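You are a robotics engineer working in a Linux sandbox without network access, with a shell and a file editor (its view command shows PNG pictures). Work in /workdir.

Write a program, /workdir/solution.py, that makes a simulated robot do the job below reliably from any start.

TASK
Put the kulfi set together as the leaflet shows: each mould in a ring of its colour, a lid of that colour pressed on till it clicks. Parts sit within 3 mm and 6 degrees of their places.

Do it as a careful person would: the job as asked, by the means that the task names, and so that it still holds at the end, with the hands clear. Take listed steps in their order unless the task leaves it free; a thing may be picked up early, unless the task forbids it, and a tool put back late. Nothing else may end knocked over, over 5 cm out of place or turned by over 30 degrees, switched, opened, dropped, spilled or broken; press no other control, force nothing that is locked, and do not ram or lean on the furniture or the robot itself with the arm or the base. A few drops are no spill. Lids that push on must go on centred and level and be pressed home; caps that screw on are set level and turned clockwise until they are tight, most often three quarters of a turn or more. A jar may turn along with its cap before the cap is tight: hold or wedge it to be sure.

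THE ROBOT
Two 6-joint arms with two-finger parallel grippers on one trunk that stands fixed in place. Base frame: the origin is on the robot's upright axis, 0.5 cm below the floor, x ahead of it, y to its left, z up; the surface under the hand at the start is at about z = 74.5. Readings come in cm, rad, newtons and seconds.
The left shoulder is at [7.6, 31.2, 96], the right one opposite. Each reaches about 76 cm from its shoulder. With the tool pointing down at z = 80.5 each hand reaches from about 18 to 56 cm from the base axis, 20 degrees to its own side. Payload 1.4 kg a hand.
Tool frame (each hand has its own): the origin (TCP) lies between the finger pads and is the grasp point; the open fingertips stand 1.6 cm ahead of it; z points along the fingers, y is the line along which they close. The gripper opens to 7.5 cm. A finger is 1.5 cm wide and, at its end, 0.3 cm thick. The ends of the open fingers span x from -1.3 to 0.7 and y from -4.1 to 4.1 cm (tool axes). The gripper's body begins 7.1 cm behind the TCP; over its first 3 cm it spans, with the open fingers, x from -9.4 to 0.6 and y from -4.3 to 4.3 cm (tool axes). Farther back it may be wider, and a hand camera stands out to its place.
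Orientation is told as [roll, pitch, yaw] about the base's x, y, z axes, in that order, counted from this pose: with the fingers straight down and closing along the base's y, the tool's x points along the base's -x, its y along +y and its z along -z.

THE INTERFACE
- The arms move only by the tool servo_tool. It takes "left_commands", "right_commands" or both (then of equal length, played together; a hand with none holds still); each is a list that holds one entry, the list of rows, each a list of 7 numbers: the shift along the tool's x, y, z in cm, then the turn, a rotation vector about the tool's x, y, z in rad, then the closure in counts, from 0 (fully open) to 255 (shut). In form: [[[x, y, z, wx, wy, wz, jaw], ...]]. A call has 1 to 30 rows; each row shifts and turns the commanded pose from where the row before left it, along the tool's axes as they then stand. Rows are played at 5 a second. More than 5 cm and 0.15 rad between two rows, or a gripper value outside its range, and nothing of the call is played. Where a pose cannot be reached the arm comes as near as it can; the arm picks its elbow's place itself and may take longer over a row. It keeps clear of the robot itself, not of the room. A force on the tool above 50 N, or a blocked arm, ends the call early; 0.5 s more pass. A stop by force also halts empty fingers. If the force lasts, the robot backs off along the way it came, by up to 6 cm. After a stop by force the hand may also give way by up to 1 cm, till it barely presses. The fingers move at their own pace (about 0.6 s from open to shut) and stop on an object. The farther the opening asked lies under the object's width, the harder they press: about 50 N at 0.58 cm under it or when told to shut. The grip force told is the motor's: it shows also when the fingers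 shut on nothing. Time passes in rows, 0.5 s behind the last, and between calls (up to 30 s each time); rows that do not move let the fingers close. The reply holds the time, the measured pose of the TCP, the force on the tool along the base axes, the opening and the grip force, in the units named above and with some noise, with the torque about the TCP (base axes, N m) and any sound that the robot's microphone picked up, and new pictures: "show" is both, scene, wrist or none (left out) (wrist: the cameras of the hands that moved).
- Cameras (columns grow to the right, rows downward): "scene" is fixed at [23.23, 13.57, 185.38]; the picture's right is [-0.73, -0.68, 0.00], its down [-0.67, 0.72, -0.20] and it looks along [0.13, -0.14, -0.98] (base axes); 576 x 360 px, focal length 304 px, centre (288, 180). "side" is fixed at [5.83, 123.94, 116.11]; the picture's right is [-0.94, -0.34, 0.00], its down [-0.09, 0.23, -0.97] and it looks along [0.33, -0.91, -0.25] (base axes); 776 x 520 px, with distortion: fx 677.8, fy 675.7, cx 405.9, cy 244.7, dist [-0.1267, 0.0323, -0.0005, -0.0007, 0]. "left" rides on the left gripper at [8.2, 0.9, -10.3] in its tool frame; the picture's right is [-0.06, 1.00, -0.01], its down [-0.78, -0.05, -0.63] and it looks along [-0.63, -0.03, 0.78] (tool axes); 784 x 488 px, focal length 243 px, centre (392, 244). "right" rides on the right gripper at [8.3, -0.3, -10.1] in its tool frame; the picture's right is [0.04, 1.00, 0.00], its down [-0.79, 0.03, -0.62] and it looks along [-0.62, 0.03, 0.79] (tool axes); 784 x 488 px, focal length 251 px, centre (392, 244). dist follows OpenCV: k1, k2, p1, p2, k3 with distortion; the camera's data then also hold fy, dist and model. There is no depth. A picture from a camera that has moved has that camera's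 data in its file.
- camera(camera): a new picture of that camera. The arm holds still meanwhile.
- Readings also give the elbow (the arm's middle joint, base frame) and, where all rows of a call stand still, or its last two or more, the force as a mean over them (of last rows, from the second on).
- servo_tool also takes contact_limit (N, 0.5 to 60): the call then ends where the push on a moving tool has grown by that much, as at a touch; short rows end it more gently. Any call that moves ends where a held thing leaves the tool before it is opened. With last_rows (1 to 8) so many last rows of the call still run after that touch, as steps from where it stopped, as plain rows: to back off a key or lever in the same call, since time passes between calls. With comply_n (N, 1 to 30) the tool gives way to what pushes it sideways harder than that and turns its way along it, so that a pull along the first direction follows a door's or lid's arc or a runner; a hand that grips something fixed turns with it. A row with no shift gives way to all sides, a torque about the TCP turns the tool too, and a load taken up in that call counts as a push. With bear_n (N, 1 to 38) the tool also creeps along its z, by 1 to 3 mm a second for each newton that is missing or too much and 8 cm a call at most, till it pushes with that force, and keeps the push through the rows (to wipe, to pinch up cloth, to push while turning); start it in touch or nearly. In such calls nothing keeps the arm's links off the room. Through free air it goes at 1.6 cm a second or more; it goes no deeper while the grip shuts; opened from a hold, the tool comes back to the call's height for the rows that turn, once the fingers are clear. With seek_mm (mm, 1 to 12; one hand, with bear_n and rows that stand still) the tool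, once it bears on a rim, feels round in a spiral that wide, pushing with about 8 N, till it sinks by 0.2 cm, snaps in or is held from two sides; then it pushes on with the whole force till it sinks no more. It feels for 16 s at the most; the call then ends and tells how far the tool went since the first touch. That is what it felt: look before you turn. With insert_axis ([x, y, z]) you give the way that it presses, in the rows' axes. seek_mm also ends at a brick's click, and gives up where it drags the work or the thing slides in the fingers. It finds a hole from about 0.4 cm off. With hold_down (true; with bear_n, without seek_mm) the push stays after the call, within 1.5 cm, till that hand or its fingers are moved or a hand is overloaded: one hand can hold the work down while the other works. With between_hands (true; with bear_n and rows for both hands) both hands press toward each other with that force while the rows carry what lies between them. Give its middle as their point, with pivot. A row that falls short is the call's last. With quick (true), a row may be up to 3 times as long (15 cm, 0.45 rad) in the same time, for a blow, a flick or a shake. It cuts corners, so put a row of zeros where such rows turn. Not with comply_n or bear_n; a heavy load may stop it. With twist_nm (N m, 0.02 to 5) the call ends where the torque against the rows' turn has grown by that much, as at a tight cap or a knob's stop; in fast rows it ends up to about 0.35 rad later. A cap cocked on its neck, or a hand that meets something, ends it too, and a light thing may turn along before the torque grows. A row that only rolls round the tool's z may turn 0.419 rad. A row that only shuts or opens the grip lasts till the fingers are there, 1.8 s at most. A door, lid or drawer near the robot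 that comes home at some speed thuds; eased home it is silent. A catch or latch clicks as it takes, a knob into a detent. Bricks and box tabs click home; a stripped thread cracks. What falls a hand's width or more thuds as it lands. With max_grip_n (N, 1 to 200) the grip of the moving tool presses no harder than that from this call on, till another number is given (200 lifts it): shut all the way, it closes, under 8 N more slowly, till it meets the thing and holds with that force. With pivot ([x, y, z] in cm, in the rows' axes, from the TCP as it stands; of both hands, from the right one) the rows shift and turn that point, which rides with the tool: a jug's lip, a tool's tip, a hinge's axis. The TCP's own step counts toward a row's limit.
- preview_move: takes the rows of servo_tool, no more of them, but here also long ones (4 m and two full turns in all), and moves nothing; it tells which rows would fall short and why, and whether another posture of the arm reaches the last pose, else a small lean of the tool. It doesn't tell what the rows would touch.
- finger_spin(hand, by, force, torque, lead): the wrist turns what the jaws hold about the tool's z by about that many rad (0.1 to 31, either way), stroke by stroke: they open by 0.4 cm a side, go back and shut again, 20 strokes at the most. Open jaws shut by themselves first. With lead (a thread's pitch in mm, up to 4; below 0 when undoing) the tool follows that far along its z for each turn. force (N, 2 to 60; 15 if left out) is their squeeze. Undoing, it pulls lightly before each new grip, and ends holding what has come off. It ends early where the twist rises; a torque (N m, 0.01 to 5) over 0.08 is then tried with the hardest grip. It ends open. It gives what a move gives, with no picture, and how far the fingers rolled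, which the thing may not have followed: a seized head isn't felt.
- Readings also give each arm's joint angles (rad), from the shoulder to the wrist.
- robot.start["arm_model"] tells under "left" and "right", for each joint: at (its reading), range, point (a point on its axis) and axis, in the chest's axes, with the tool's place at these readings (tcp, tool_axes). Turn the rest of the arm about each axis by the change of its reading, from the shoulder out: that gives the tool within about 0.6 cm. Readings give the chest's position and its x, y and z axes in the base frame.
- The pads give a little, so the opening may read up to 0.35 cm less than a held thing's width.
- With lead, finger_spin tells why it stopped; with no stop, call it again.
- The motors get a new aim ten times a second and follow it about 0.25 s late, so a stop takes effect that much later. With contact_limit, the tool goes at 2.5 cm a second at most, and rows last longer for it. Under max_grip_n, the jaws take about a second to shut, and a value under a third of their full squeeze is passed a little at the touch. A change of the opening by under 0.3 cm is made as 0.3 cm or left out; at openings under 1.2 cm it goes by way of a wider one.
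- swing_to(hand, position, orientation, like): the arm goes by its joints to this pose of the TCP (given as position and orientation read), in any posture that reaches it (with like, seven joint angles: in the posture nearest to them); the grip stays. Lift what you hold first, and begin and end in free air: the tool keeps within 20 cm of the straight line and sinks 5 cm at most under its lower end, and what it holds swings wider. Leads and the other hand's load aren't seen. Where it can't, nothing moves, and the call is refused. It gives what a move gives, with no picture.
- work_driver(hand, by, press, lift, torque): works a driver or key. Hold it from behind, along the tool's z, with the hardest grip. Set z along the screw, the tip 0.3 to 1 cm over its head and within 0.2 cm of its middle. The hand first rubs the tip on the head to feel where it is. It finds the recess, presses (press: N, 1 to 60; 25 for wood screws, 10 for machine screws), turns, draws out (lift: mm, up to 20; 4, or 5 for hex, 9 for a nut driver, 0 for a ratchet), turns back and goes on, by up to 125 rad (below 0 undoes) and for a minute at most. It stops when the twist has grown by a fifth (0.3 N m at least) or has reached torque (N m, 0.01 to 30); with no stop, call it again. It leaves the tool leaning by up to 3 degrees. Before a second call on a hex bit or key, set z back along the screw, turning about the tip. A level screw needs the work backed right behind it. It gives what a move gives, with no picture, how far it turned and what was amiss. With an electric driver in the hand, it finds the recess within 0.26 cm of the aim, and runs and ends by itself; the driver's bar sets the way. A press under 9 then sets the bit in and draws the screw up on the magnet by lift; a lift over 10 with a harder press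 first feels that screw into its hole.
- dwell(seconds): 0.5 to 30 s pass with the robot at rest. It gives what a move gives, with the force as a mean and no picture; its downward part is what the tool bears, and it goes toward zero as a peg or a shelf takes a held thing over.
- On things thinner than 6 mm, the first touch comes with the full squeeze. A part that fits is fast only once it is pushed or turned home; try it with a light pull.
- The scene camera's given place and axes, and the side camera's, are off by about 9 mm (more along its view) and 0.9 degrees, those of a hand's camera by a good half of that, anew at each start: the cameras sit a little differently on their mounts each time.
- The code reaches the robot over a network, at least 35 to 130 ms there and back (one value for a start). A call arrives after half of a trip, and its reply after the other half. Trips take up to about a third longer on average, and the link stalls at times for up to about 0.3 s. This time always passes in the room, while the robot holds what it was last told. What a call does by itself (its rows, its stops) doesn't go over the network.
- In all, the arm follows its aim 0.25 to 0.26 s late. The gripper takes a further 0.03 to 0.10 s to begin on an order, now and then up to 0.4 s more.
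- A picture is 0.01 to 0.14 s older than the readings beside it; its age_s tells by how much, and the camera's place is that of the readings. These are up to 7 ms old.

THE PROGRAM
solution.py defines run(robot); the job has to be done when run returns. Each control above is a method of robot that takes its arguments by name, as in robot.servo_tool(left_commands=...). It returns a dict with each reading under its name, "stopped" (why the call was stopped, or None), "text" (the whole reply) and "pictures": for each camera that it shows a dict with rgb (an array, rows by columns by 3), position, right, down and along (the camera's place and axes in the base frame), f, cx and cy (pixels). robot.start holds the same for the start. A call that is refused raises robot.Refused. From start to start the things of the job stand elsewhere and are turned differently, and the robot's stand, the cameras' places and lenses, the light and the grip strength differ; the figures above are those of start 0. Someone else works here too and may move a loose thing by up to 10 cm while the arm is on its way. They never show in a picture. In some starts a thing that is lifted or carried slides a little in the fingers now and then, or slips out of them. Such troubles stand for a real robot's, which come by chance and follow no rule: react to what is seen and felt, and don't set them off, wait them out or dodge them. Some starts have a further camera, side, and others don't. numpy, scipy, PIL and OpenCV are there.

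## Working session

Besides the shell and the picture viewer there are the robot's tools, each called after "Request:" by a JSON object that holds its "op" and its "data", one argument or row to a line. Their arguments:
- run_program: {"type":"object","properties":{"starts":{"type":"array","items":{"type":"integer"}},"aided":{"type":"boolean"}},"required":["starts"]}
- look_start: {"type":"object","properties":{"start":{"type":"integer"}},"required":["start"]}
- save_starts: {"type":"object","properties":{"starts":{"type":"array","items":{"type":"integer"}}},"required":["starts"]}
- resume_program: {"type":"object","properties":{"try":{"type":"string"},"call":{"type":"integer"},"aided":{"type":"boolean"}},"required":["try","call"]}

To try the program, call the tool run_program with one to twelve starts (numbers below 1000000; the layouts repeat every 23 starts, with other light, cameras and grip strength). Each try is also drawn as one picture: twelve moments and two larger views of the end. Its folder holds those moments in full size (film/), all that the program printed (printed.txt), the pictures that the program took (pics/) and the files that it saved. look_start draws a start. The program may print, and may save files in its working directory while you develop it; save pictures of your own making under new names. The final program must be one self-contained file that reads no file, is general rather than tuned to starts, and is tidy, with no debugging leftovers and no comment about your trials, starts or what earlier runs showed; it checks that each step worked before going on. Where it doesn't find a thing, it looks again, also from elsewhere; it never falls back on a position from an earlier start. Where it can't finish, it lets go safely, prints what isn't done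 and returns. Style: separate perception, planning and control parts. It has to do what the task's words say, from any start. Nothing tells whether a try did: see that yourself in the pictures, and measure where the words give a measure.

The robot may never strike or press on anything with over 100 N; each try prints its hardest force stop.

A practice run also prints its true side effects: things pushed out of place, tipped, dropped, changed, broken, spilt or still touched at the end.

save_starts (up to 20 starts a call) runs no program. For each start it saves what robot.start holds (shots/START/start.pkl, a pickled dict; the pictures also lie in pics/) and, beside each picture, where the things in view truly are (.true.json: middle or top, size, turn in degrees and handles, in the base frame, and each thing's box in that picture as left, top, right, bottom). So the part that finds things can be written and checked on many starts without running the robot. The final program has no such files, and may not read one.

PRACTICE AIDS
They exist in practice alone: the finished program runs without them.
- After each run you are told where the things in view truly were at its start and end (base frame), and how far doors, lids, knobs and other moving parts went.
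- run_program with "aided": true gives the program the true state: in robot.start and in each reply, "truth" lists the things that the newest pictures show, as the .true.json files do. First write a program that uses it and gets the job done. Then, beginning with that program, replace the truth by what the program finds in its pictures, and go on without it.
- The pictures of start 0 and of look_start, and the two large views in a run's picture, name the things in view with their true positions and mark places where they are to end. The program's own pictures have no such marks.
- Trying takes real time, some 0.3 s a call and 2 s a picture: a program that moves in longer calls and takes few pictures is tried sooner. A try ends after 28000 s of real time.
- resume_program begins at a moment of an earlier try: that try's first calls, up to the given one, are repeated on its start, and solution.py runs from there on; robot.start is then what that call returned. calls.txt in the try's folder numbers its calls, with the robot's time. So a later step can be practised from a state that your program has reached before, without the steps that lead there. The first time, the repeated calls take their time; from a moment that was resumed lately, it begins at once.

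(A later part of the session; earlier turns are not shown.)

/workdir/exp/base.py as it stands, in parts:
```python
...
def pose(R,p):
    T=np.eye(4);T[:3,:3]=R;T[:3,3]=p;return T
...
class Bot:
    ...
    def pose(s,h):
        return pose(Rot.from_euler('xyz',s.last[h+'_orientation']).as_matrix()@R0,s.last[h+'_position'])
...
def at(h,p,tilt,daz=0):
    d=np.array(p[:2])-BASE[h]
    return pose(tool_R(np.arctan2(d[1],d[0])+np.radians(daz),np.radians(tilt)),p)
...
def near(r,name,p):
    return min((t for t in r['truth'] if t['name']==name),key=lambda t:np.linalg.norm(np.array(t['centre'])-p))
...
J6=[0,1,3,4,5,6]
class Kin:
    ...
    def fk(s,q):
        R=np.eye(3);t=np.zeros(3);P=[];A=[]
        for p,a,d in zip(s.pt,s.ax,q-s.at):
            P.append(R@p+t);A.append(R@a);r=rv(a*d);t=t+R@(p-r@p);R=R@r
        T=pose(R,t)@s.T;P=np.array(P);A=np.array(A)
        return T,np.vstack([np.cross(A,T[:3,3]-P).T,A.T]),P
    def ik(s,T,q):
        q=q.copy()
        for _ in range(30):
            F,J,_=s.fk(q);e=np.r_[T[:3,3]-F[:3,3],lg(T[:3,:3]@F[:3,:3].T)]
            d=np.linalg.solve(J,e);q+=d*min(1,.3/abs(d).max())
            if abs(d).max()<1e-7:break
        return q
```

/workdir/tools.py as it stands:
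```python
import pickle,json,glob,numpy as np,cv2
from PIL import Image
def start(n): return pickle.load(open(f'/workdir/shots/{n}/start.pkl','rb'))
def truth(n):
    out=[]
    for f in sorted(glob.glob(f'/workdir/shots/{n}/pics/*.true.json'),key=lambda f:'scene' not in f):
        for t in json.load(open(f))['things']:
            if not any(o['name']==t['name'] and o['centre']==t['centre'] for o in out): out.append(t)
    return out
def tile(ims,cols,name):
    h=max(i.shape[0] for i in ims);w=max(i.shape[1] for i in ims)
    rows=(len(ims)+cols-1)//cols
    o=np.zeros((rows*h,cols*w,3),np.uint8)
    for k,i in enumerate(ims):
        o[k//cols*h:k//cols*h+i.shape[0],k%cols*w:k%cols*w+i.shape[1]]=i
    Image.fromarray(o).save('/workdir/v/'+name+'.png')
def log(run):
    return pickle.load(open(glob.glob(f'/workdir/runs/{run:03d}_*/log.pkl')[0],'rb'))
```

Request:
{"op": "run_program", "data": {
  "starts": [0,3]
}}

```text
start 0: the program ran to its end; ended at 317 s after 316 calls; force stops 0; side effects: none; picture: runs/005_start0/film.png
truly, at the start (base frame, cm): kulfi stand middle [50.8, 5.4, 76.6], turned -86.0 degrees; kulfi mould middle [63.3, -14.9, 78.7], turned 100.0 degrees; kulfi mould middle [64.4, 31.8, 78.7], turned 120.0 degrees; kulfi mould middle [51.2, -21.7, 78.7], turned 114.0 degrees; kulfi mould middle [58.9, -21.0, 78.7], turned 69.0 degrees; kulfi mould middle [62.3, 23.8, 78.7], turned 85.0 degrees; kulfi mould middle [44.6, 25.0, 78.7], turned 123.0 degrees; mould lid middle [43.7, -29.5, 75.8], turned 100.0 degrees; mould lid middle [44.1, 46.7, 75.8], turned 37.0 degrees; mould lid middle [60.5, -27.4, 75.8], turned 92.0 degrees; mould lid middle [58.6, 40.1, 75.8], turned 72.0 degrees; mould lid middle [50.5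, -13.3, 75.8], turned 58.0 degrees; mould lid middle [54.1, 27.9, 75.8], turned 119.0 degrees; canister middle [34.2, -46.9, 82.7], turned -122.0 degrees; dark green bottle middle [67.1, -47.6, 87.1], turned -164.0 degrees
truly, at the end (base frame, cm): kulfi stand middle [50.8, 5.4, 76.6], turned -86.0 degrees; kulfi mould middle [63.3, -14.9, 78.7], turned 100.0 degrees; kulfi mould middle [64.4, 31.8, 78.7], turned 120.0 degrees; kulfi mould middle [51.2, -21.7, 78.7], turned 114.0 degrees; kulfi mould middle [58.9, -21.0, 78.7], turned 69.0 degrees; kulfi mould middle [62.3, 23.8, 78.7], turned 85.0 degrees; kulfi mould middle [44.6, 25.0, 78.7], turned 123.0 degrees; mould lid middle [43.7, -29.5, 75.8], turned 100.0 degrees; mould lid middle [44.1, 46.7, 75.8], turned 37.0 degrees; mould lid middle [60.5, -27.4, 75.8], turned 92.0 degrees; mould lid middle [58.6, 40.1, 75.8], turned 72.0 degrees; mould lid middle [50.5, -13.3, 75.8], turned 58.0 degrees; mould lid middle [54.1, 27.9, 75.8], turned 119.0 degrees; canister middle [34.2, -46.9, 82.7], turned -122.0 degrees; dark green bottle middle [67.1, -47.6, 87.1], turned -164.0 degrees
right [36, -12, 88] 2   4   1  -9 |   5   9   3 | -17 -15   0 | -17 -11  -2 |  21  15   6
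right [36, -12, 88] 3  -5  -8 -21 |   8   5  16 | -21  -7 -31 | -11  -8 -17 |  18   2  19
right [36, -12, 88] 4  13  -5   0 |  -7 -10   0 | -16   2 -19 | -11 -10 -12 |   4  14   9
right [36, -12, 88] 5 -12   6   3 |  -2  -7 -12 |  25  31  18 |  -9 -13 -10 | -14  -1 -15
right [36, -12, 88] 6  15   9   6 | -18 -16 -13 |   1   9  -7 |   9  -4   5 |   1   4  -0
right [36, -12, 88] 7   5  -7 -18 | -20  -8  -0 |   9   6   7 |   3  10   1 | -22 -13 -22
right [36, -12, 88] 8 -17 -11  -7 |   2   7 -17 |  10   7   5 |  -9 -10 -16 |  -9   1   5
right [36, -12, 88] 9   7   9  -7 |  15  -7   8 |  -7  -1   7 | -12 -15 -17 |  -3 -13 -19
right [48, -5, 88] 0 -27 -19   1 | -18 -17 -31 |  16  17  13 |   5  -3   1 | -19  -8 -30
right [48, -5, 88] 1   6 -22   5 |   7  21  11 |   7  -8  11 | -20  -6 -26 |  -4 -15 -12
right [48, -5, 88] 2 -24 -26 -82 |  -6   6  23 |  27  12  45 |   3  -3 -20 |  -1  -6 -18
right [48, -5, 88] 3  20   4  16 |   8  13  -4 | -20 -17 -23 |  -7   8  -0 |  13  -2  24
right [48, -5, 88] 4  10   8  52 |   2 -10 -19 | -12  -3 -23 | -15  -5 -18 |  -6 -14 -17
right [48, -5, 88] 5  -1   2  -2 |  -4   7  -2 |   1 -10 -10 |   8  -5  13 |  -3   8  -2
right [48, -5, 88] 6  10   3   9 | -31 -29 -40 |  34   7  41 | -10  10 -26 |   1 -19  -5
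right [48, -5, 88] 7   6   2  44 |   1   5 -10 |   1 -12 -37 |  -5   2 -16 |  11 -12  -3
right [48, -5, 88] 8  -5  -5   4 | -10  -9  -5 |  -5  -7   8 |  13  12  17 |  14   9  21
right [48, -5, 88] 9 -17 -17 -11 |  -6 -11   0 |  -2  -3  -3 |  -7   5  -5 |  -9 -16 -28
right [55, -2, 88] 0 -19 -16  -9 | -23  -6 -50 | -13 -16 -45 |  14  11  -4 |   1  16   8
right [55, -2, 88] 1  -7  -9   2 |  22   9  27 | -24  -7 -28 |   0 -20   5 |  -3  -0 -10
right [55, -2, 88] 2   3 -11   9 |  -4 -11  -9 |  10   9  17 |   8  13  -3 |  -0   8  20
right [55, -2, 88] 3   4  -3   5 |   9  -8   9 |   9   2  23 | -10  -3 -20 |  -2 -23 -23
right [55, -2, 88] 4   2  20 -20 |   2 -19 -21 |   7  13  14 |   7 -14  24 | -14   4  23
right [55, -2, 88] 5 -14 -13   4 |  25   7  12 |  12   7  -5 | -24 -20 -57 | -22  -4 -22
right [55, -2, 88] 6 -10 -10 -18 | -15   1  -0 | -17  -9 -27 |  -0   2  11 | -14 -15 -32
right [55, -2, 88] 7   5   2  32 | -15 -12 -20 |  -2  -3  -4 | -15  -1 -26 |  -0  -7   3
right [55, -2, 88] 8  -9 -18 -41 |  15  -1  -2 | -27   2  -7 |   5 -18  24 | -10 -22 -21
right [55, -2, 88] 9   0   0 -16 |  -5 -14  -5 |  23  26  38 | -26 -17 -39 |   2  10  10

start 3: the program ran to its end; ended at 316 s after 316 calls; force stops 0; side effects: none; picture: runs/005_start3/film.png
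truly, at the start (base frame, cm): kulfi stand middle [55.4, 11.4, 77.1], turned -88.0 degrees; kulfi mould middle [56.8, -8.9, 79.3], turned 89.0 degrees; kulfi mould middle [59.3, 28.1, 79.3], turned 100.0 degrees; kulfi mould middle [54.6, -14.7, 79.3], turned 100.0 degrees; kulfi mould middle [46.8, 28.2, 79.3], turned 118.0 degrees; kulfi mould middle [62.5, 33.2, 79.3], turned 83.0 degrees; kulfi mould middle [39.7, -4.0, 79.3], turned 108.0 degrees; mould lid middle [68.0, 41.5, 76.2], turned 82.0 degrees; mould lid middle [49.7, -9.2, 76.2], turned 75.0 degrees; mould lid middle [46.6, -26.4, 76.2], turned 49.0 degrees; mould lid middle [64.0, -23.5, 76.2], turned 132.0 degrees; mould lid middle [47.5, 41.6, 76.2], turned 96.0 degrees; mould lid middle [44.5, 48.3, 76.2], turned 98.0 degrees; steel tumbler middle [59.5, -41.8, 79.4], turned -148.0 degrees
truly, at the end (base frame, cm): kulfi stand middle [55.4, 11.4, 77.1], turned -88.0 degrees; kulfi mould middle [56.8, -8.9, 79.3], turned 89.0 degrees; kulfi mould middle [59.3, 28.1, 79.3], turned 100.0 degrees; kulfi mould middle [54.6, -14.7, 79.3], turned 100.0 degrees; kulfi mould middle [46.8, 28.2, 79.3], turned 118.0 degrees; kulfi mould middle [62.5, 33.2, 79.3], turned 83.0 degrees; kulfi mould middle [39.7, -4.0, 79.3], turned 108.0 degrees; mould lid middle [68.0, 41.5, 76.2], turned 82.0 degrees; mould lid middle [49.7, -9.2, 76.2], turned 75.0 degrees; mould lid middle [46.6, -26.4, 76.2], turned 49.0 degrees; mould lid middle [64.0, -23.5, 76.2], turned 132.0 degrees; mould lid middle [47.5, 41.6, 76.2], turned 96.0 degrees; mould lid middle [44.5, 48.3, 76.2], turned 98.0 degrees; steel tumbler middle [59.5, -41.8, 79.4], turned -148.0 degrees
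ight [36, -12, 88] 2   6   5  -9 | -16 -19   1 |   9   4  12 | -12  -8 -10 |  -2  -5 -14
right [36, -12, 88] 3  -2   0 -31 |  16   1  21 |  -3   7  -9 |   0   1  14 |  -2   8 -11
right [36, -12, 88] 4  -0 -13   0 |  13   9   5 | -20  -8 -18 |   6 -15  -6 |   2  -5   1
right [36, -12, 88] 5 -24 -16   2 |  14  14 -12 | -20 -12 -36 |  -3  -7   9 | -19  -2  -5
right [36, -12, 88] 6  11  -4   5 | -57 -27 -36 |  -4 -10 -14 |  17   7  -1 | -14  -8   1
right [36, -12, 88] 7  -2  -6  -6 | -22  -3  -4 |   1  -4   7 |   0   1  12 | -13   3 -16
right [36, -12, 88] 8 -17 -12   1 |   4   7  -5 | -16 -24 -23 | -23  -9  -2 |  17   1  17
right [36, -12, 88] 9   6  -7 -19 |   8   3  10 |  -9 -11  15 | -12   2  11 |   5  -8  -1
right [48, -5, 88] 0 -23  -3 -25 |   2 -16   2 | -14 -10 -28 |  -7 -11  -8 |  -1  13   5
right [48, -5, 88] 1  18   4  33 | -16  -3 -19 | -10  -2 -12 |  15  -4   5 | -24 -10 -32
right [48, -5, 88] 2 -26 -21 -65 | -15 -13 -16 |  -9  -4  -4 |  30  24  41 |   3  -1 -20
right [48, -5, 88] 3  -8  -6  -6 | -25  -2 -35 |  -1  -5 -15 |  -9   4   4 |  -7  -6  -0
right [48, -5, 88] 4   0   7  36 |   2 -12 -13 |  -7  -4 -13 |  -2 -17 -10 |   1  -1  -2
right [48, -5, 88] 5 -21 -26 -56 | -13   0   0 |   6  -6 -11 |  16  18  27 | -15 -15 -23
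right [48, -5, 88] 6 -19 -17 -16 |  13   8  29 |  -9   4 -28 | -10 -11 -19 |  10  -7   7
right [48, -5, 88] 7   2   6  28 |  14 -11  16 | -21  -4 -46 | -11 -23 -25 |  18  12   9
right [48, -5, 88] 8  -9 -22 -46 |  -6  -7 -13 |   6   6   6 |   7   5   9 | -61 -42 -75
right [48, -5, 88] 9  28   5  11 | -53 -21 -68 | -38  -3 -33 |  40  11  30 | -31 -15 -47
right [55, -2, 88] 0 -15 -19   0 |  -7 -16 -18 |  -8  -3 -12 | -11  -0 -15 |  31  22  30
right [55, -2, 88] 1 -33 -25 -109 | -38 -24 -48 |  38  19  55 | -28 -17 -61 | -26 -14 -36
right [55, -2, 88] 2 -18  -7  -9 | -19 -11 -39 |  22  11  22 | -27 -16 -78 |  -7 -13 -21
right [55, -2, 88] 3  -3  11 -19 |   6 -20  13 |  -1  -6  12 |   7 -11  20 | -28  -5 -73
right [55, -2, 88] 4 -15 -28 -94 |   3   2  58 |  -5  -8   7 | -18 -11 -25 |  10   3   7
right [55, -2, 88] 5  -9 -11  -3 |  15   8   2 | -17  -1 -57 |  -0 -28 -35 |  -5  -2  13
right [55, -2, 88] 6 -22 -21 -65 |  -8   2 -26 |   9  -5   8 | -38 -20 -28 | -23  -7  -6
right [55, -2, 88] 7  21  -1  29 | -60 -31 -92 |  -1 -20 -36 |   7  14   0 |  12   1  10
right [55, -2, 88] 8 -14 -17 -29 | -23 -11 -38 |   7  15  21 |  -3 -28 -33 | -18 -10 -27
right [55, -2, 88] 9  19  -8  33 |   5   3  30 | -27  -9 -44 | -16   1 -17 |   4 -16  -4
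```

```bash
cd /workdir; ls runs; head -30 runs/005*/printed.txt; python3 -c "
from tools import *
for run in(5,6):
  D=log(run)
  for key in sorted(set((d[0],tuple(d[1])) for d in D)):
    E=[d for d in D if (d[0],tuple(d[1]))==key]
    q,qc,qt,new,q2=[np.array([d[i] for d in E])*1e3 for i in range(4,9)]
    o=[]
    for j in range(6):
        for s in(1,-1):
            m=(q2-q)[:,j]*s>2
            l=(new-q2)[m,j]
            o.append('%3.0f±%1.0f'%(l.mean(),l.std()) if m.any() else '  -  ')
        o.append('|')
    print(*o,key)
"
```

```text
003_start0
004_start0
005_start0
005_start3
==> runs/005_start0/printed.txt <==
left [36, 12, 88] 0  -9  -2 -22 |   2   8  -2 |   0   1  -2 | -12  15 -16 |   1   2   1
left [36, 12, 88] 1  -9  15 -26 |  -4   7  -5 |  -6  -8   2 | -11  11   0 |   9   1   1
left [36, 12, 88] 2  -4   3   2 |  19   0  -3 |  -5   2 -23 |   1   1   4 |   4   5   9
left [36, 12, 88] 3  -1   0   6 | -14   3 -25 |   4  14  -6 |  19 -11  15 |   4   6 -15
left [36, 12, 88] 4 -10  18 -14 | -17  -6   2 |  12 -10   0 | -47  30 -38 |  -7  -2  -4
left [36, 12, 88] 5  10 -11  10 | -16   2  -9 |  20  -6  19 |  -8   8  -9 |  -9  -9  -8
left [36, 12, 88] 6 -17  15 -21 |  21  -3  13 |  -5  -2  -3 | -10  17 -19 |  13 -11  17
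left [36, 12, 88] 7 -15  -2 -21 |  26 -16  37 | -13   8 -15 |   7   1 -13 |   3  -7  19
left [36, 12, 88] 8 -13  14 -18 |  10  -4  -4 |   8 -11   1 | -21  17 -23 |  23  -2  19
left [36, 12, 88] 9  -2 -21   5 |   4   9 -12 |   5 -19  14 |  12   2   8 | -10  -1 -10
left [48, 5, 88] 0  42 -29  46 |   1   5  -1 |  -1   6  -4 |  -3  -5  -4 |  -2   0 -10
left [48, 5, 88] 1 -39   3 -53 |  46  -8  38 |  31 -21  40 |  -5   6   0 | -10   1  -6
left [48, 5, 88] 2  11  16 -22 |  -9  -1 -34 |  32 -28  45 |  10   8  20 |  -3  -5  -6
left [48, 5, 88] 3 -10  14 -33 |  -6 -13 -23 |  11  -7 -20 | -31   3 -39 |   9  -6  20
left [48, 5, 88] 4   7  -5   9 |  -9   5   1 |   0   9   9 |  -6   5 -18 |   3   1   4
left [48, 5, 88] 5 -11  -9 -15 |  -5   6 -19 |  32  -6  21 |  -9  12   2 |  -6  -8  13
left [48, 5, 88] 6  11  -7  -6 | -23   5  -4 | -12  15 -11 |  36 -28  42 | -16  14 -13
left [48, 5, 88] 7 -13   4 -19 | -12   6 -35 |  15 -11  30 |   5 -11   4 |   0   3   9
left [48, 5, 88] 8  28  -6  31 | -33   5 -34 |  -8  22 -37 |  23 -25  16 | -13   6   0
left [48, 5, 88] 9 -13   4 -22 |  15   2   8 |   9  -5  -0 | -14   3 -23 |  34  -0  16
left [55, 2, 88] 0 -20  -1  12 |  -9  14 -19 | -17  -8 -17 |  15  -9  25 | -25 -15 -25
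left [55, 2, 88] 1   9   2 -28 | -13   3 -26 |  -9   2  -5 |  -7  17 -21 |  13  -8  25
left [55, 2, 88] 2 -17  -1  -6 | -17   2 -55 |   5  -2  14 | -11   9 -41 |  13  -7  16
left [55, 2, 88] 3  -5  -3 -26 |   2   4  18 |   7   9  19 |  -3 -11  -5 |  14   7   3
left [55, 2, 88] 4 -12  20 -80 |  -4   7 -14 |  -2   2  11 |  21 -18  23 |  -1  -0  -6
left [55, 2, 88] 5  10  -2  21 |   2   7 -24 |   8  -4   6 |  -4  -3   4 |   7  19  -9
left [55, 2, 88] 6   0  12 -37 |   7   1  13 |  -1   4   6 |   4   4   2 |   5  -1  -8
left [55, 2, 88] 7 -10  23  11 |  10 -11  -3 | -23   7 -42 |   4  24 -17 | -10   4 -13
left [55, 2, 88] 8 -30  14 -45 |  18  -7  31 |  16  -5  18 |   3  -1   2 |  11   1  24
left [55, 2, 88] 9  -4   5 -53 | -13   7  -2 |   5  20  -2 |  -9   9 -13 |  21 -12  -4

==> runs/005_start3/printed.txt <==
left [36, 12, 88] 0  -4  11 -10 |  24 -13  14 |  -2  -2  -3 |   4   5  -5 |   8  -4   7
left [36, 12, 88] 1   2  12 -30 |   4  -9  -7 |  -9  -7   3 |  -3   1   4 |  -3  -1 -18
left [36, 12, 88] 2   9  -4  -4 |  -1   5 -21 |  -4  -3  -9 |  -0   0  -4 |   1 -10  11
left [36, 12, 88] 3  -5   4   3 |   5  -3  -6 |  12  -4  -3 | -19   5 -28 |   5  -2  15
left [36, 12, 88] 4  -1   6 -12 |   7  -2  10 |   3 -10  -5 |  -0   5 -18 |  11  -6   7
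left [36, 12, 88] 5   2  -1   9 |  -9   5 -19 |  14 -11  -4 |  -2  -1  -3 |  -7   3  -7
left [36, 12, 88] 6 -15  26 -13 |  -4  -5  -3 |   4   2  -0 | -16   8 -22 |  -2  -3   4
left [36, 12, 88] 7  17 -15  -6 | -18  20  -5 | -19   9  -3 |   9  -7  -3 |   4  -2 -10
left [36, 12, 88] 8  -7  24 -10 |   7 -10  -8 |   6  -3 -27 |  12 -14   5 |   3  -2   7
left [36, 12, 88] 9   3   2  -8 |  21  -7  13 | -29  21 -18 |  12  -9   9 |   1  -5  -3
left [48, 5, 88] 0  18 -23  -4 |  11   8 -14 | -11  -2 -29 |  19   3  15 |   5  -7   8
left [48, 5, 88] 1 -13   6  -8 |   2  -2   6 |   4 -10  14 |   7   2  13 | -23   5 -19
left [48, 5, 88] 2   1  19 -40 |  -3  -1 -44 |  19 -16  30 |  13   6  28 |   5  -7  25
left [48, 5, 88] 3  -6   5 -12 |   2   5  -9 |  -8  -9 -13 |  10  11 -19 |  12  -8  21
left [48, 5, 88] 4  -1  -7   4 |  -3 -10   2 |  -2   8  -9 |   5  -3  18 |  -1 -10  20
left [48, 5, 88] 5  -2   8  -1 |  -3   1  -5 |   7  -8   6 |   2  -2  -6 |   5   7 -13
left [48, 5, 88] 6  23 -12  18 |   8 -16   6 | -22  14 -13 |   5   5   5 | -10  -1 -40
left [48, 5, 88] 7  -8   6 -53 |  18  -6  24 | -12   6  -8 |  -8   0   5 |   6  19  -9
left [48, 5, 88] 8  28   0  21 |  15 -12  17 | -26   4 -20 |  38  -8  39 |  20 -20  19
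left [48, 5, 88] 9 -22  21 -19 |  17 -10   7 |  24 -11  -0 |  22  -9   1 | -21  16 -25
left [55, 2, 88] 0 -20  16 -46 |   4   6 -10 |  -1 -10  -4 |  12  -1  31 |   2   3   3
left [55, 2, 88] 1   7   0 -38 |  -3   8 -37 | -27  14 -31 |   2   3   7 |  12  -8  32
left [55, 2, 88] 2  -4  -1   7 |  -4   2  -1 |   5   1 -12 | -29   2 -39 |  16  -4   9
left [55, 2, 88] 3  19 -10 -32 |  -1   7  -3 |  -9  -3   2 |   4   9   7 |  14 -19  44
left [55, 2, 88] 4   2  -3 -33 |   0  -2 -13 |   1   3 -16 |  -7  11 -25 |  -4   5   2
left [55, 2, 88] 5  21  -7  29 |  15  -8  27 |  -9  -1 -16 |   4   3 -12 |   5  -1  -8
left [55, 2, 88] 6  16   4 -46 |   0  -1   7 | -16   7   1 |  -8   1  11 |  20   6   7
left [55, 2, 88] 7  -1  17  -2 |   0   4  -3 |   3   3  -8 |   0 -16  25 |   6   7   8
left [55, 2, 88] 8  -7   6 -38 |   5   4 -33 | -12   2 -23 |  24 -24  54 |  10  19   4
left [55, 2, 88] 9  17  -6  11 | -30  16 -34 |   7   0   7 |   5   3 -25 |   9  -5  11
  3±3  -2±1 |   8±3 -17±4 |  10±3  -9±3 |   6±6  -8±4 |   5±4  -3±2 |   4±3  -4±2 | ('left', (36, 12, 88))
  3±2  -1±1 |   3±12 -20±5 |  14±5  -2±5 |   4±8 -11±6 |   4±2  -2±2 |   4±1  -3±2 | ('left', (48, 5, 88))
  3±2  -1±1 |   7±11 -23±6 |  10±6  -6±6 |   6±5  -8±6 |   6±4  -2±4 |   4±2  -4±2 | ('left', (55, 2, 88))
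  3±2  -1±1 |  11±3 -14±4 |   7±3 -10±3 |   7±4  -9±4 |   5±3  -2±4 |   3±2  -4±2 | ('right', (36, -12, 88))
  3±2  -1±1 |  14±3 -14±3 |   0±7 -15±5 |   7±3  -4±4 |   3±4  -4±2 |   3±1  -4±2 | ('right', (48, -5, 88))
  4±2   0±2 |  19±5 -12±9 |  -9±10 -22±6 |  15±6   0±5 |   5±3  -4±2 |   3±2  -3±3 | ('right', (55, -2, 88))Traceback (most recent call last):
  File "<string>", line 4, in <module>
    D=log(run)
  File "/workdir/tools.py", line 18, in log
    return pickle.load(open(glob.glob(f'/workdir/runs/{run:03d}_*/log.pkl')[0],'rb'))
                            ~~~~~~~~~~~~~~~~~~~~~~~~~~~~~~~~~~~~~~~~~~~~~~~^^^
IndexError: list index out of range
```

```bash
cd /workdir; cat >> tools.py <<'E'
def log(run,st='*'):
    return pickle.load(open(sorted(glob.glob(f'/workdir/runs/{run:03d}_start{st}/log.pkl'))[0],'rb'))
def plot(series,w=520,h=300,title='',line=True):
    im=np.full((h,w,3),255,np.uint8);A=np.concatenate([np.c_[x,y] for x,y in series]);lo,hi=A.min(0),A.max(0)
    f=lambda P:(((P-lo)/(hi-lo+1e-9))*[w-20,-(h-30)]+[10,h-10]).astype(np.int32)
    z=f(np.zeros(2));cv2.line(im,(0,int(z[1])),(w,int(z[1])),(200,200,200));cv2.line(im,(int(z[0]),0),(int(z[0]),h),(200,200,200))
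    for (x,y),c in zip(series,[(220,0,0),(0,0,220),(0,150,0),(200,120,0),(120,0,160),(0,0,0)]):
        P=f(np.c_[x,y])
        if line:cv2.polylines(im,[P],False,c,1,cv2.LINE_AA)
        for p in P:cv2.circle(im,tuple(map(int,p)),2,c,-1)
    cv2.putText(im,title+' x%.3g..%.3g y%.3g..%.3g'%(lo[0],hi[0],lo[1],hi[1]),(5,14),0,.45,(0,0,0));im[0]=0;im[:,0]=0
    return im
E
python3 -c "
from tools import *
D=log(5,3);ims=[]
for key in [('left',[48,5,88]),('right',[55,-2,88])]:
    E=[d for d in D if (d[0],d[1])==key]
    q,qc,qt,new,q2=[np.array([d[i] for d in E])*1e3 for i in range(4,9)]
    for j in (0,1,2,3):
        t=np.arange(len(q));m=q[0,j]
        ims.append(plot([(t,new[:,j]-m),(t,q2[:,j]-m)],800,260,'j%d'%(j+1)))
tile(ims,2,'a')
"
```

```text
(no output)
```

View /workdir/v/a.png

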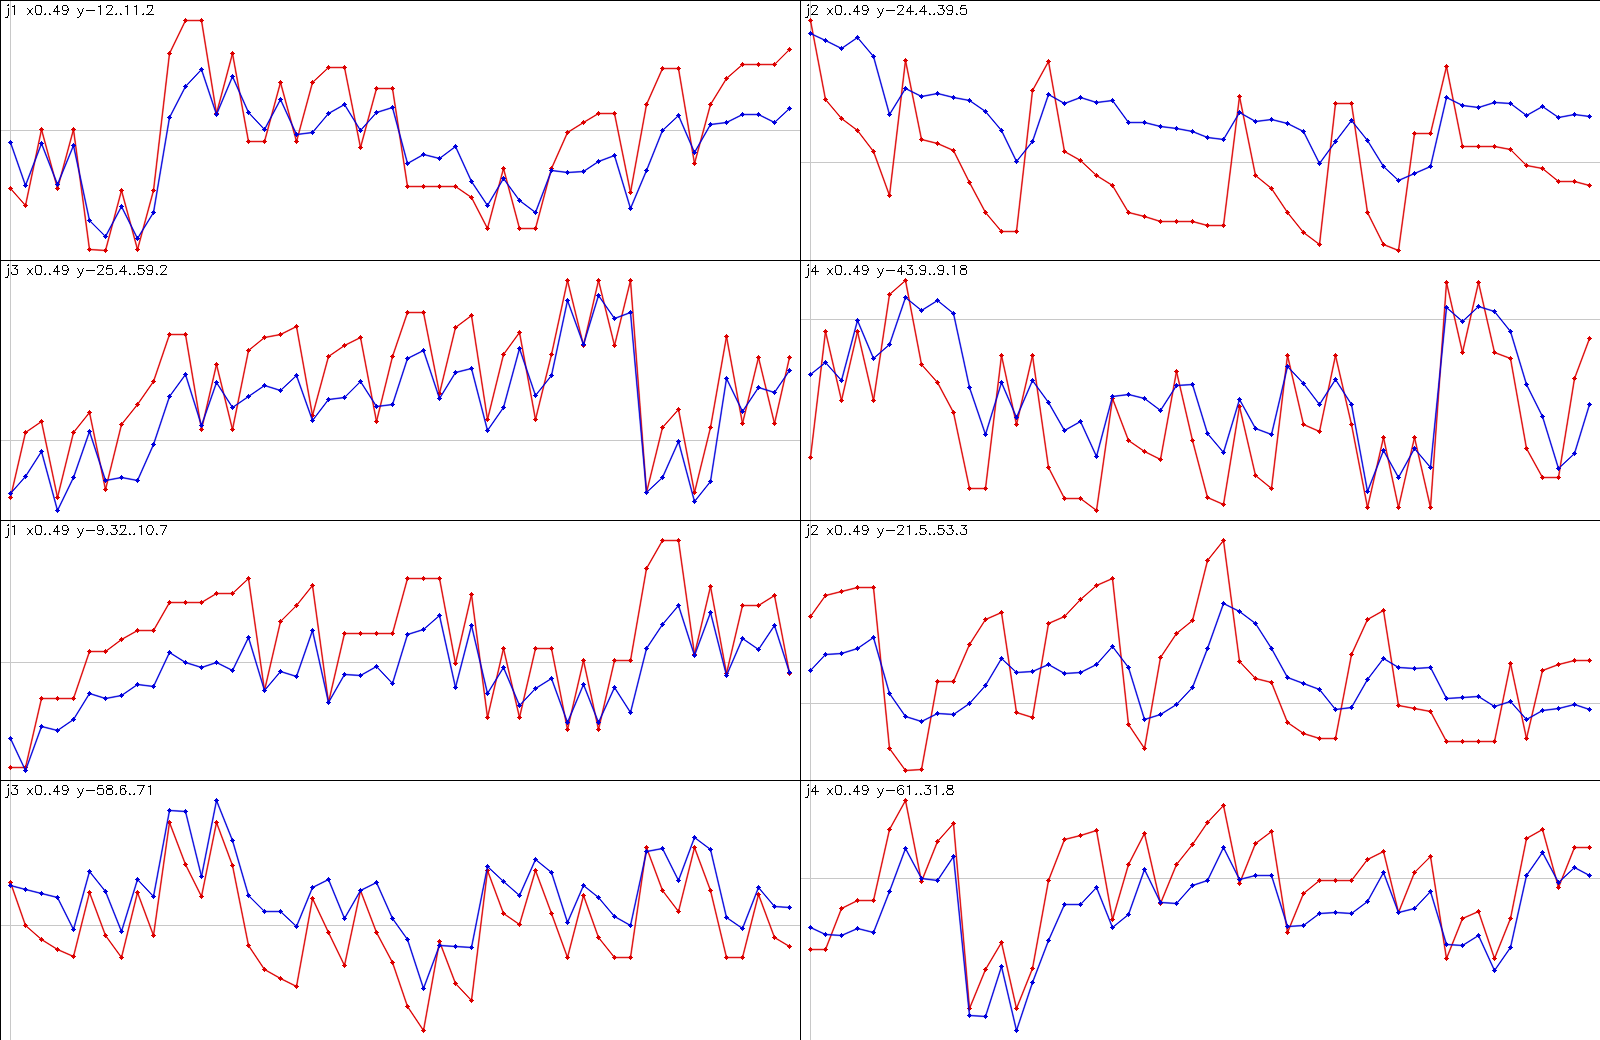

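```bash
cd /workdir && cat > exp/e4.py <<'E'
def run(robot):
    b=Bot(robot);rng=np.random.default_rng(1);D=[]
    def send(h,C,n,still=0):
        rows=b.rows(b.cmd[h],C,0,3.,n)+[[0]*7]*still;b.cmd[h]=C.copy()
        b.last=robot.servo_tool(**{h+'_commands':[rows]})
    for h,sg in(('left',1),('right',-1)):
        K=Kin(robot.start,h)
        for p,tl in(([36,8*sg,86],15),([48,2*sg,86],22),([55,0*sg,86],38)):
            send(h,at(h,np.array(p)+[0,0,8],tl),None)
            for mode in range(4):
              for k in range(2):
                T=at(h,p+rng.normal(size=3)*[1,1,0],tl)
                A=T.copy();A[2,3]+=6;send(h,A,None);A[2,3]-=3;send(h,A,2)
                o=[]
                for it in range(9):
                    P=b.pose(h);e=(T-P)[:3,3];e[2]=-.3
                    if mode==3:e[:2]*=.6
                    C=b.cmd[h].copy();C[:3,3]+=e
                    if mode>=1:
                        q=np.array(b.last[h+'_joint angles'])[J6];qc=K.ik(b.cmd[h],q);J=K.fk(q)[1]
                        qc[[0,2,3]]+=np.linalg.solve(J[:3,[0,2,3]],e);C=K.fk(qc)[0]
                    send(h,C,3 if mode==2 else 1)
                    o.append((b.pose(h)-T)[:3,3])
                D.append((h,p,mode,np.array(o)))
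        send(h,at(h,[45,10*sg,98],15),None);send(h,at(h,[28,35*sg,100],0),None)
    pickle.dump(D,open('log.pkl','wb'))
E
cat exp/base.py exp/e4.py > solution.py
```

```text
(no output)
```

Request:
{"op": "run_program", "data": {
  "starts": [0],
  "aided": true
}}

```text
start 0: the program ran to its end; ended at 485 s after 538 calls; force stops 0; side effects: none; picture: runs/006_start0/film.png
truly, at the start (base frame, cm): kulfi stand middle [50.8, 5.4, 76.6], turned -86.0 degrees; kulfi mould middle [63.3, -14.9, 78.7], turned 100.0 degrees; kulfi mould middle [64.4, 31.8, 78.7], turned 120.0 degrees; kulfi mould middle [51.2, -21.7, 78.7], turned 114.0 degrees; kulfi mould middle [58.9, -21.0, 78.7], turned 69.0 degrees; kulfi mould middle [62.3, 23.8, 78.7], turned 85.0 degrees; kulfi mould middle [44.6, 25.0, 78.7], turned 123.0 degrees; mould lid middle [43.7, -29.5, 75.8], turned 100.0 degrees; mould lid middle [44.1, 46.7, 75.8], turned 37.0 degrees; mould lid middle [60.5, -27.4, 75.8], turned 92.0 degrees; mould lid middle [58.6, 40.1, 75.8], turned 72.0 degrees; mould lid middle [50.5, -13.3, 75.8], turned 58.0 degrees; mould lid middle [54.1, 27.9, 75.8], turned 119.0 degrees; canister middle [34.2, -46.9, 82.7], turned -122.0 degrees; dark green bottle middle [67.1, -47.6, 87.1], turned -164.0 degrees
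truly, at the end (base frame, cm): kulfi stand middle [50.8, 5.4, 76.6], turned -86.0 degrees; kulfi mould middle [63.3, -14.9, 78.7], turned 100.0 degrees; kulfi mould middle [64.4, 31.8, 78.7], turned 120.0 degrees; kulfi mould middle [51.2, -21.7, 78.7], turned 114.0 degrees; kulfi mould middle [58.9, -21.0, 78.7], turned 69.0 degrees; kulfi mould middle [62.3, 23.8, 78.7], turned 85.0 degrees; kulfi mould middle [44.6, 25.0, 78.7], turned 123.0 degrees; mould lid middle [43.7, -29.5, 75.8], turned 100.0 degrees; mould lid middle [44.1, 46.7, 75.8], turned 37.0 degrees; mould lid middle [60.5, -27.4, 75.8], turned 92.0 degrees; mould lid middle [58.6, 40.1, 75.8], turned 72.0 degrees; mould lid middle [50.5, -13.3, 75.8], turned 58.0 degrees; mould lid middle [54.1, 27.9, 75.8], turned 119.0 degrees; canister middle [34.2, -46.9, 82.7], turned -122.0 degrees; dark green bottle middle [67.1, -47.6, 87.1], turned -164.0 degrees
```

```bash
cd /workdir; python3 -c "
from tools import *
np.set_printoptions(precision=1,suppress=True,linewidth=200)
D=log(6)
for m in range(4):
    E=np.array([d[3] for d in D if d[2]==m])*10
    r=np.linalg.norm(E[...,:2],axis=2)
    print(m,'rms',np.sqrt((r**2).mean(0)),'max',r.max(0),'dz sd',np.diff(E[...,2]).std(0)); print('    by posture',np.sqrt((r[:,4:]**2).mean(1)))
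"
```

```text
0 rms [1.2 0.7 1.  1.5 1.  0.7 0.8 0.9 0.9] max [2.1 1.2 2.1 3.1 1.9 1.3 1.3 1.2 1.6] dz sd [1.2 1.1 1.7 2.3 1.4 1.4 1.3 1.1]
    by posture [0.7 0.5 1.2 0.9 0.9 0.6 0.8 0.4 1.5 0.8 1.  0.6]
1 rms [1.1 0.8 0.7 1.1 1.  0.7 0.9 0.8 1. ] max [2.5 1.4 1.1 2.1 2.1 1.2 1.7 1.6 1.7] dz sd [1.7 1.  1.3 1.9 1.  1.3 2.  1. ]
    by posture [0.9 0.6 1.1 0.6 1.  0.7 1.1 0.6 1.  0.5 1.2 0.6]
2 rms [1.3 0.7 0.9 0.7 0.8 0.8 1.2 1.1 1. ] max [2.4 1.3 1.5 1.4 1.5 1.4 2.4 2.2 1.8] dz sd [1.2 1.4 1.5 1.1 1.2 1.3 1.9 1.5]
    by posture [1.3 0.9 0.5 1.  1.1 0.5 1.1 1.  1.5 0.3 0.9 1.2]
3 rms [1.6 1.  0.8 0.6 0.9 0.8 0.9 0.9 0.9] max [2.8 1.7 1.6 1.  1.3 1.4 1.8 1.4 2. ] dz sd [1.  1.4 1.  1.3 1.8 2.2 1.9 1.1]
    by posture [0.7 0.7 1.2 0.9 0.8 0.8 0.7 0.7 1.1 0.8 1.1 0.7]
```

```bash
cd /workdir && sed -n '42,48p' runs/004_start0/calls.txt | cut -c1-150; cat > exp/e5.py <<'E'
def run(robot):
    b=Bot(robot);h='left';out=open('out.txt','w')
    def send(d,n=1,w=(0,0,0),jaw=255,still=0,**k):
        R=b.pose(h)[:3,:3]
        r=robot.servo_tool(left_commands=[[[*map(float,R.T@d/n),*map(float,R.T@np.array(w)/n),jaw]]*n+[[0]*6+[jaw]]*still],**k);b.last=r;return r
    def show(tag):
        r=b.last;l=near(r,'mould lid',[48,-1.5,84]);m=near(r,'kulfi mould',[48,-1.5,80]);s=near(r,'kulfi stand',[0,0,0])
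        print(tag,l['centre'],l['tilt'],m['centre'],m['tilt'],s['centre'][:2],r['left_position'],r['left_wrist_force'],r.get('heard',''),r['stopped'] or '',file=out,flush=True)
        return np.array(l['centre']),np.array(m['centre'])
    send(np.array([0,0,.1]));l,m=show('start');off=l-b.pose(h)[:3,3]
    for o in([.2,0],[-.2,0],[0,.35],[0,-.35],[.35,0],[-.5,0],[0,.5],[0,0]):
        send(np.array([0,0,87.2-(b.pose(h)[2,3]+off[2])+1.5]),3);l,m=show('up')
        t=m[:2]+o
        for i in range(20):
            p=b.pose(h)[:3,3]+off
            if p[2]<85.15:break
            send(np.r_[(t-p[:2])*.8,-.3])
        show('hover %s'%o)
        for i in range(4):send(np.array([0,0,-.5]),2);show('   down')
    r=send(np.zeros(3),still=8,bear_n=20,insert_axis=list(map(float,b.pose(h)[:3,:3].T@[0,0,-1])));show('bear');print(r['text'],file=out)
    for i in range(6):send(np.array([0,0,.7]));show('unload')
    out.close()
E
cat exp/base.py exp/e5.py > solution.py
```

```text
42 52.2 s servo_tool
43 52.9 s servo_tool
44 53.7 s servo_tool
45 53.7 s camera
46 54.5 s servo_tool
47 55.2 s servo_tool
48 56.2 s servo_tool
```

Request:
{"op": "resume_program", "data": {
  "try": "004_start0",
  "call": 44,
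  "aided": true
}}

```text
start 0: the program ran to its end; ended at 156 s after 120 calls; force stops 0; side effects: ks lid5 is still touched; picture: runs/007_start0/film.png
truly, at the start (base frame, cm): kulfi stand middle [50.8, 5.4, 76.6], turned -86.0 degrees; kulfi mould middle [63.3, -14.9, 78.7], turned 100.0 degrees; kulfi mould middle [64.4, 31.8, 78.7], turned 120.0 degrees; kulfi mould middle [51.2, -21.7, 78.7], turned 114.0 degrees; kulfi mould middle [58.9, -21.0, 78.7], turned 69.0 degrees; kulfi mould middle [62.3, 23.8, 78.7], turned 85.0 degrees; kulfi mould middle [44.6, 25.0, 78.7], turned 123.0 degrees; mould lid middle [43.7, -29.5, 75.8], turned 100.0 degrees; mould lid middle [44.1, 46.7, 75.8], turned 37.0 degrees; mould lid middle [60.5, -27.4, 75.8], turned 92.0 degrees; mould lid middle [58.6, 40.1, 75.8], turned 72.0 degrees; mould lid middle [50.5, -13.3, 75.8], turned 58.0 degrees; mould lid middle [54.1, 27.9, 75.8], turned 119.0 degrees; canister middle [34.2, -46.9, 82.7], turned -122.0 degrees; dark green bottle middle [67.1, -47.6, 87.1], turned -164.0 degrees
truly, at the end (base frame, cm): kulfi stand middle [50.8, 5.4, 76.6], turned -86.0 degrees; kulfi mould middle [63.3, -14.9, 78.7], turned 100.0 degrees; kulfi mould middle [64.4, 31.8, 78.7], turned 120.0 degrees; kulfi mould middle [51.2, -21.7, 78.7], turned 114.0 degrees; kulfi mould middle [58.9, -21.0, 78.7], turned 69.0 degrees; kulfi mould middle [62.3, 23.8, 78.7], turned 85.0 degrees; kulfi mould middle [47.9, -1.4, 79.7], turned 109.0 degrees; mould lid middle [43.7, -29.5, 75.8], turned 100.0 degrees; mould lid middle [44.1, 46.7, 75.8], turned 37.0 degrees; mould lid middle [60.5, -27.4, 75.8], turned 92.0 degrees; mould lid middle [58.6, 40.1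, 75.8], turned 72.0 degrees; mould lid middle [50.5, -13.3, 75.8], turned 58.0 degrees; mould lid middle [48.4, -1.7, 84.4], turned 81.0 degrees; canister middle [34.2, -46.9, 82.7], turned -122.0 degrees; leaflet middle [79.7, -0.8, 88.8], turned -88.0 degrees; dark green bottle middle [67.1, -47.6, 87.1], turned -164.0 degrees
```

```bash
cd /workdir; cat runs/007*/out.txt
```

```text
start [47.9, -1.5, 85.2] 1 [47.9, -1.5, 79.4] 0 [50.8, 5.4] [47.79, -1.74, 87.22] [-1.8, 1.2, -1.4]  
up [48.2, -1.8, 89.3] 0 [47.9, -1.5, 79.4] 0 [50.8, 5.4] [47.99, -1.89, 91.36] [0.3, 1.1, -0.4]  
hover [0.2, 0] [47.9, -1.5, 84.8] 1 [47.9, -1.5, 79.4] 0 [50.8, 5.4] [47.84, -1.61, 86.82] [2.5, -1.5, 1.2]  
   down [48.0, -1.6, 84.4] 1 [47.9, -1.5, 79.4] 1 [50.8, 5.4] [47.91, -1.68, 86.38] [1.9, -0.8, 1.3]  
   down [48.1, -1.6, 84.2] 1 [48.0, -1.5, 79.4] 1 [50.8, 5.4] [47.95, -1.77, 86.27] [5.1, -1.3, 3.6]  
   down [48.1, -1.6, 84.2] 1 [48.0, -1.5, 79.4] 1 [50.8, 5.4] [48.05, -1.71, 86.21] [3.5, -1.8, 5.4]  
   down [48.1, -1.6, 84.2] 0 [48.0, -1.5, 79.4] 1 [50.8, 5.4] [48.01, -1.73, 86.16] [-0.5, 0.5, 5.9]  
up [48.2, -1.6, 87.6] 0 [48.0, -1.5, 79.4] 0 [50.8, 5.4] [48.16, -1.62, 89.6] [-5.8, 3.7, -1.9]  
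hover [-0.2, 0] [47.7, -1.4, 85.0] 1 [48.0, -1.5, 79.4] 0 [50.8, 5.4] [47.56, -1.67, 87.11] [3.0, -1.4, -0.2]  
   down [47.8, -1.6, 84.8] 1 [48.0, -1.5, 79.4] 0 [50.8, 5.4] [47.68, -1.78, 86.84] [2.8, -1.1, -0.1]  
   down [47.9, -1.6, 84.6] 1 [48.0, -1.5, 79.4] 0 [50.8, 5.4] [47.79, -1.8, 86.65] [1.4, -0.5, 0.2]  
   down [48.0, -1.6, 84.2] 1 [48.0, -1.5, 79.4] 1 [50.8, 5.4] [47.84, -1.82, 86.24] [3.2, -1.4, 3.6]  
   down [48.0, -1.6, 84.2] 0 [48.0, -1.5, 79.4] 1 [50.8, 5.4] [47.88, -1.83, 86.2] [3.0, -1.6, 6.3]  
up [47.9, -1.5, 87.4] 1 [48.0, -1.4, 79.4] 0 [50.8, 5.4] [47.78, -1.74, 89.48] [3.0, -2.0, 0.0]  
hover [0, 0.35] [47.8, -1.2, 84.5] 1 [47.9, -1.3, 79.4] 3 [50.8, 5.4] [47.83, -1.23, 86.52] [2.5, -1.3, 0.3]  
   down [48.0, -1.4, 84.2] 1 [48.0, -1.4, 79.4] 1 [50.8, 5.4] [48.03, -1.39, 86.27] [2.3, -2.1, 1.9]  
   down [48.0, -1.4, 84.2] 1 [48.0, -1.4, 79.4] 1 [50.8, 5.4] [48.04, -1.41, 86.24] [2.8, -2.3, 3.6]  
   down [48.1, -1.5, 84.2] 0 [48.0, -1.4, 79.4] 1 [50.8, 5.4] [48.14, -1.46, 86.19] [2.8, -3.2, 6.9]  
   down [48.1, -1.5, 84.2] 0 [48.0, -1.4, 79.3] 1 [50.8, 5.4] [48.09, -1.43, 86.17] [2.2, -1.5, 6.7]  
up [48.3, -1.6, 88.0] 0 [48.0, -1.4, 79.4] 0 [50.8, 5.4] [48.24, -1.55, 89.94] [-4.2, 3.6, -1.3]  
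hover [0, -0.35] [48.0, -1.8, 84.9] 1 [48.0, -1.4, 79.4] 0 [50.8, 5.4] [47.84, -1.97, 86.89] [2.3, -1.4, 0.2]  
   down [48.0, -1.8, 84.8] 0 [48.1, -1.5, 79.3] 0 [50.8, 5.4] [47.91, -2.02, 86.85] [3.2, -1.3, 4.1]  
   down [48.1, -1.8, 84.8] 1 [48.1, -1.5, 79.3] 1 [50.8, 5.4] [47.92, -2.04, 86.8] [3.8, -2.0, 6.3]  
   down [48.1, -1.8, 84.8] 1 [48.1, -1.5, 79.3] 1 [50.8, 5.4] [47.91, -2.03, 86.77] [1.8, -1.3, 6.8]  
   down [48.1, -1.8, 84.8] 2 [48.1, -1.5, 79.4] 1 [50.8, 5.4] [47.96, -2.05, 86.71] [2.5, -2.3, 8.2]  
up [48.1, -1.8, 87.2] 2 [48.0, -1.5, 79.4] 0 [50.8, 5.4] [48.0, -2.06, 89.18] [1.6, -1.1, 1.1]  
hover [0.35, 0] [48.3, -1.7, 85.0] 2 [48.0, -1.5, 79.4] 0 [50.8, 5.4] [48.29, -1.71, 87.0] [-1.0, 1.2, 0.9]  
   down [48.2, -1.7, 84.7] 3 [48.0, -1.5, 79.3] 0 [50.8, 5.4] [48.29, -1.72, 86.71] [1.6, -1.3, 3.5]  
   down [48.3, -1.7, 84.4] 8 [48.0, -1.5, 79.4] 3 [50.8, 5.4] [48.42, -1.8, 86.34] [3.0, -1.7, 3.5]  
   down [48.4, -1.8, 84.3] 8 [48.1, -1.5, 79.4] 4 [50.8, 5.4] [48.49, -1.9, 86.18] [0.7, -0.2, 4.7]  
   down [48.5, -1.9, 84.2] 8 [48.1, -1.5, 79.4] 5 [50.8, 5.4] [48.59, -1.95, 86.16] [2.7, -2.4, 6.4]  
up [48.3, -1.7, 87.3] 8 [47.9, -1.4, 79.4] 0 [50.8, 5.4] [48.46, -1.77, 89.28] [-5.0, 3.6, -0.5]  
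hover [-0.5, 0] [47.6, -1.6, 85.1] 8 [48.0, -1.4, 79.4] 2 [50.8, 5.4] [47.49, -1.87, 87.14] [2.7, -1.8, 2.8]  
   down [47.7, -1.7, 85.1] 7 [48.1, -1.5, 79.4] 3 [50.8, 5.4] [47.65, -1.96, 87.06] [2.5, -2.3, 2.5]  
   down [47.8, -1.8, 85.0] 7 [48.1, -1.5, 79.4] 5 [50.8, 5.4] [47.7, -1.98, 86.98] [1.8, -1.7, 3.9]  
   down [47.8, -1.8, 85.0] 6 [48.1, -1.5, 79.4] 5 [50.8, 5.4] [47.68, -1.99, 86.93] [3.9, -1.7, 6.9]  
   down [47.8, -1.8, 85.0] 5 [48.1, -1.5, 79.4] 5 [50.8, 5.4] [47.71, -1.99, 86.84] [3.0, -1.6, 8.7]  
up [47.3, -1.4, 87.2] 7 [47.9, -1.3, 79.4] 0 [50.8, 5.4] [47.18, -1.6, 89.08] [-6.7, 4.8, -1.5]  
hover [0, 0.5] [48.0, -1.2, 85.1] 7 [48.0, -1.4, 79.4] 2 [50.8, 5.4] [48.12, -1.28, 87.09] [3.7, -3.2, 1.2]  
   down [48.2, -1.4, 85.0] 6 [48.1, -1.5, 79.4] 5 [50.8, 5.4] [48.31, -1.44, 86.97] [3.6, -1.4, 4.1]  
   down [48.3, -1.5, 85.0] 6 [48.1, -1.5, 79.5] 6 [50.8, 5.4] [48.39, -1.48, 86.89] [1.7, -2.5, 6.6]  
   down [48.3, -1.5, 84.9] 5 [48.1, -1.5, 79.5] 6 [50.8, 5.4] [48.42, -1.49, 86.83] [2.1, -2.8, 7.4]  
   down [48.3, -1.5, 84.2] 3 [48.1, -1.5, 79.4] 2 [50.8, 5.4] [48.35, -1.5, 86.12] [2.7, -2.8, 6.3]  
up [48.0, -1.3, 87.9] 4 [48.0, -1.4, 79.4] 0 [50.8, 5.4] [48.08, -1.29, 89.87] [-2.6, 2.0, -1.0]  
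hover [0, 0] [47.9, -1.4, 85.0] 5 [48.0, -1.4, 79.4] 0 [50.8, 5.4] [47.81, -1.65, 86.99] [1.8, -1.2, 0.9]  
   down [48.0, -1.5, 84.7] 4 [48.0, -1.4, 79.4] 0 [50.8, 5.4] [47.92, -1.7, 86.66] [0.3, -0.4, 1.6]  
   down [48.2, -1.6, 84.3] 4 [48.0, -1.5, 79.4] 2 [50.8, 5.4] [48.08, -1.89, 86.22] [-1.6, 1.4, 2.1]  
   down [48.3, -1.7, 84.3] 3 [48.1, -1.5, 79.4] 3 [50.8, 5.4] [48.2, -1.93, 86.18] [0.1, 0.3, 2.4]  
   down [48.3, -1.7, 84.2] 3 [48.1, -1.5, 79.4] 3 [50.8, 5.4] [48.23, -1.96, 86.12] [2.2, -0.7, 7.7]  
bear [48.5, -1.8, 84.1] 5 [48.1, -1.5, 79.4] 5 [50.8, 5.4] [48.37, -2.0, 85.82] [-0.6, 0.6, 15.1] snap 
t: 151.4
left_position: [48.37, -2.0, 85.82]
left_orientation: [0.012, -0.405, -0.646]
left_wrist_force: [-0.6, 0.6, 15.1]
left_mean force: [0.7, 0.52, 13.93]
left_wrist_torque: [0.12, 0.1, -0.02]
left_gripper_width: 1.3
left_gripper_force: 34.2
left_joint angles: [0.651, 0.895, 0.0, 1.028, 0.813, 1.585, 0.005]
left_elbow: [23.99, 16.31, 112.49]
right_position: [26.88, -45.41, 97.21]
right_orientation: [-0.012, 0.016, -0.005]
right_wrist_force: [-0.5, -0.8, -0.1]
right_mean force: [0.15, -0.06, -0.08]
right_wrist_torque: [-0.01, -0.01, -0.04]
right_gripper_width: 7.5
right_gripper_force: 0.0
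right_joint angles: [-0.538, 0.098, 0.0, 1.756, 1.295, 1.59, -0.532]
right_elbow: [9.89, -32.29, 122.3]
left joints allow a turn about the tool's z of: [2.094, -2.094]
chest position: [-0.04, 0.02, 95.99]
chest axes: [[1.0, 0.0, 0.0003], [0.0, 1.0, -0.0001], [-0.0003, 0.0001, 1.0]]
heard: snap
unload [48.5, -1.8, 84.1] 5 [48.1, -1.5, 79.4] 5 [50.8, 5.4] [48.37, -2.01, 85.86] [-2.0, 3.0, 11.9]  
unload [48.5, -1.8, 84.2] 5 [48.1, -1.5, 79.4] 5 [50.8, 5.4] [48.38, -2.0, 85.91] [-3.9, 3.3, 9.2]  
unload [48.5, -1.8, 84.2] 5 [48.1, -1.5, 79.4] 5 [50.8, 5.4] [48.38, -2.02, 85.97] [-5.1, 3.3, 3.9]  
unload [48.5, -1.8, 84.2] 5 [48.1, -1.5, 79.4] 5 [50.8, 5.4] [48.4, -2.02, 86.0] [-5.2, 3.9, 2.3]  
unload [48.4, -1.7, 84.4] 6 [48.0, -1.4, 79.7] 6 [50.8, 5.4] [48.32, -1.95, 86.26] [-4.3, 4.7, 1.1]  
unload [48.4, -1.7, 84.4] 7 [47.9, -1.4, 79.7] 6 [50.8, 5.4] [48.3, -1.97, 86.33] [-2.2, 1.2, -1.5]  
```

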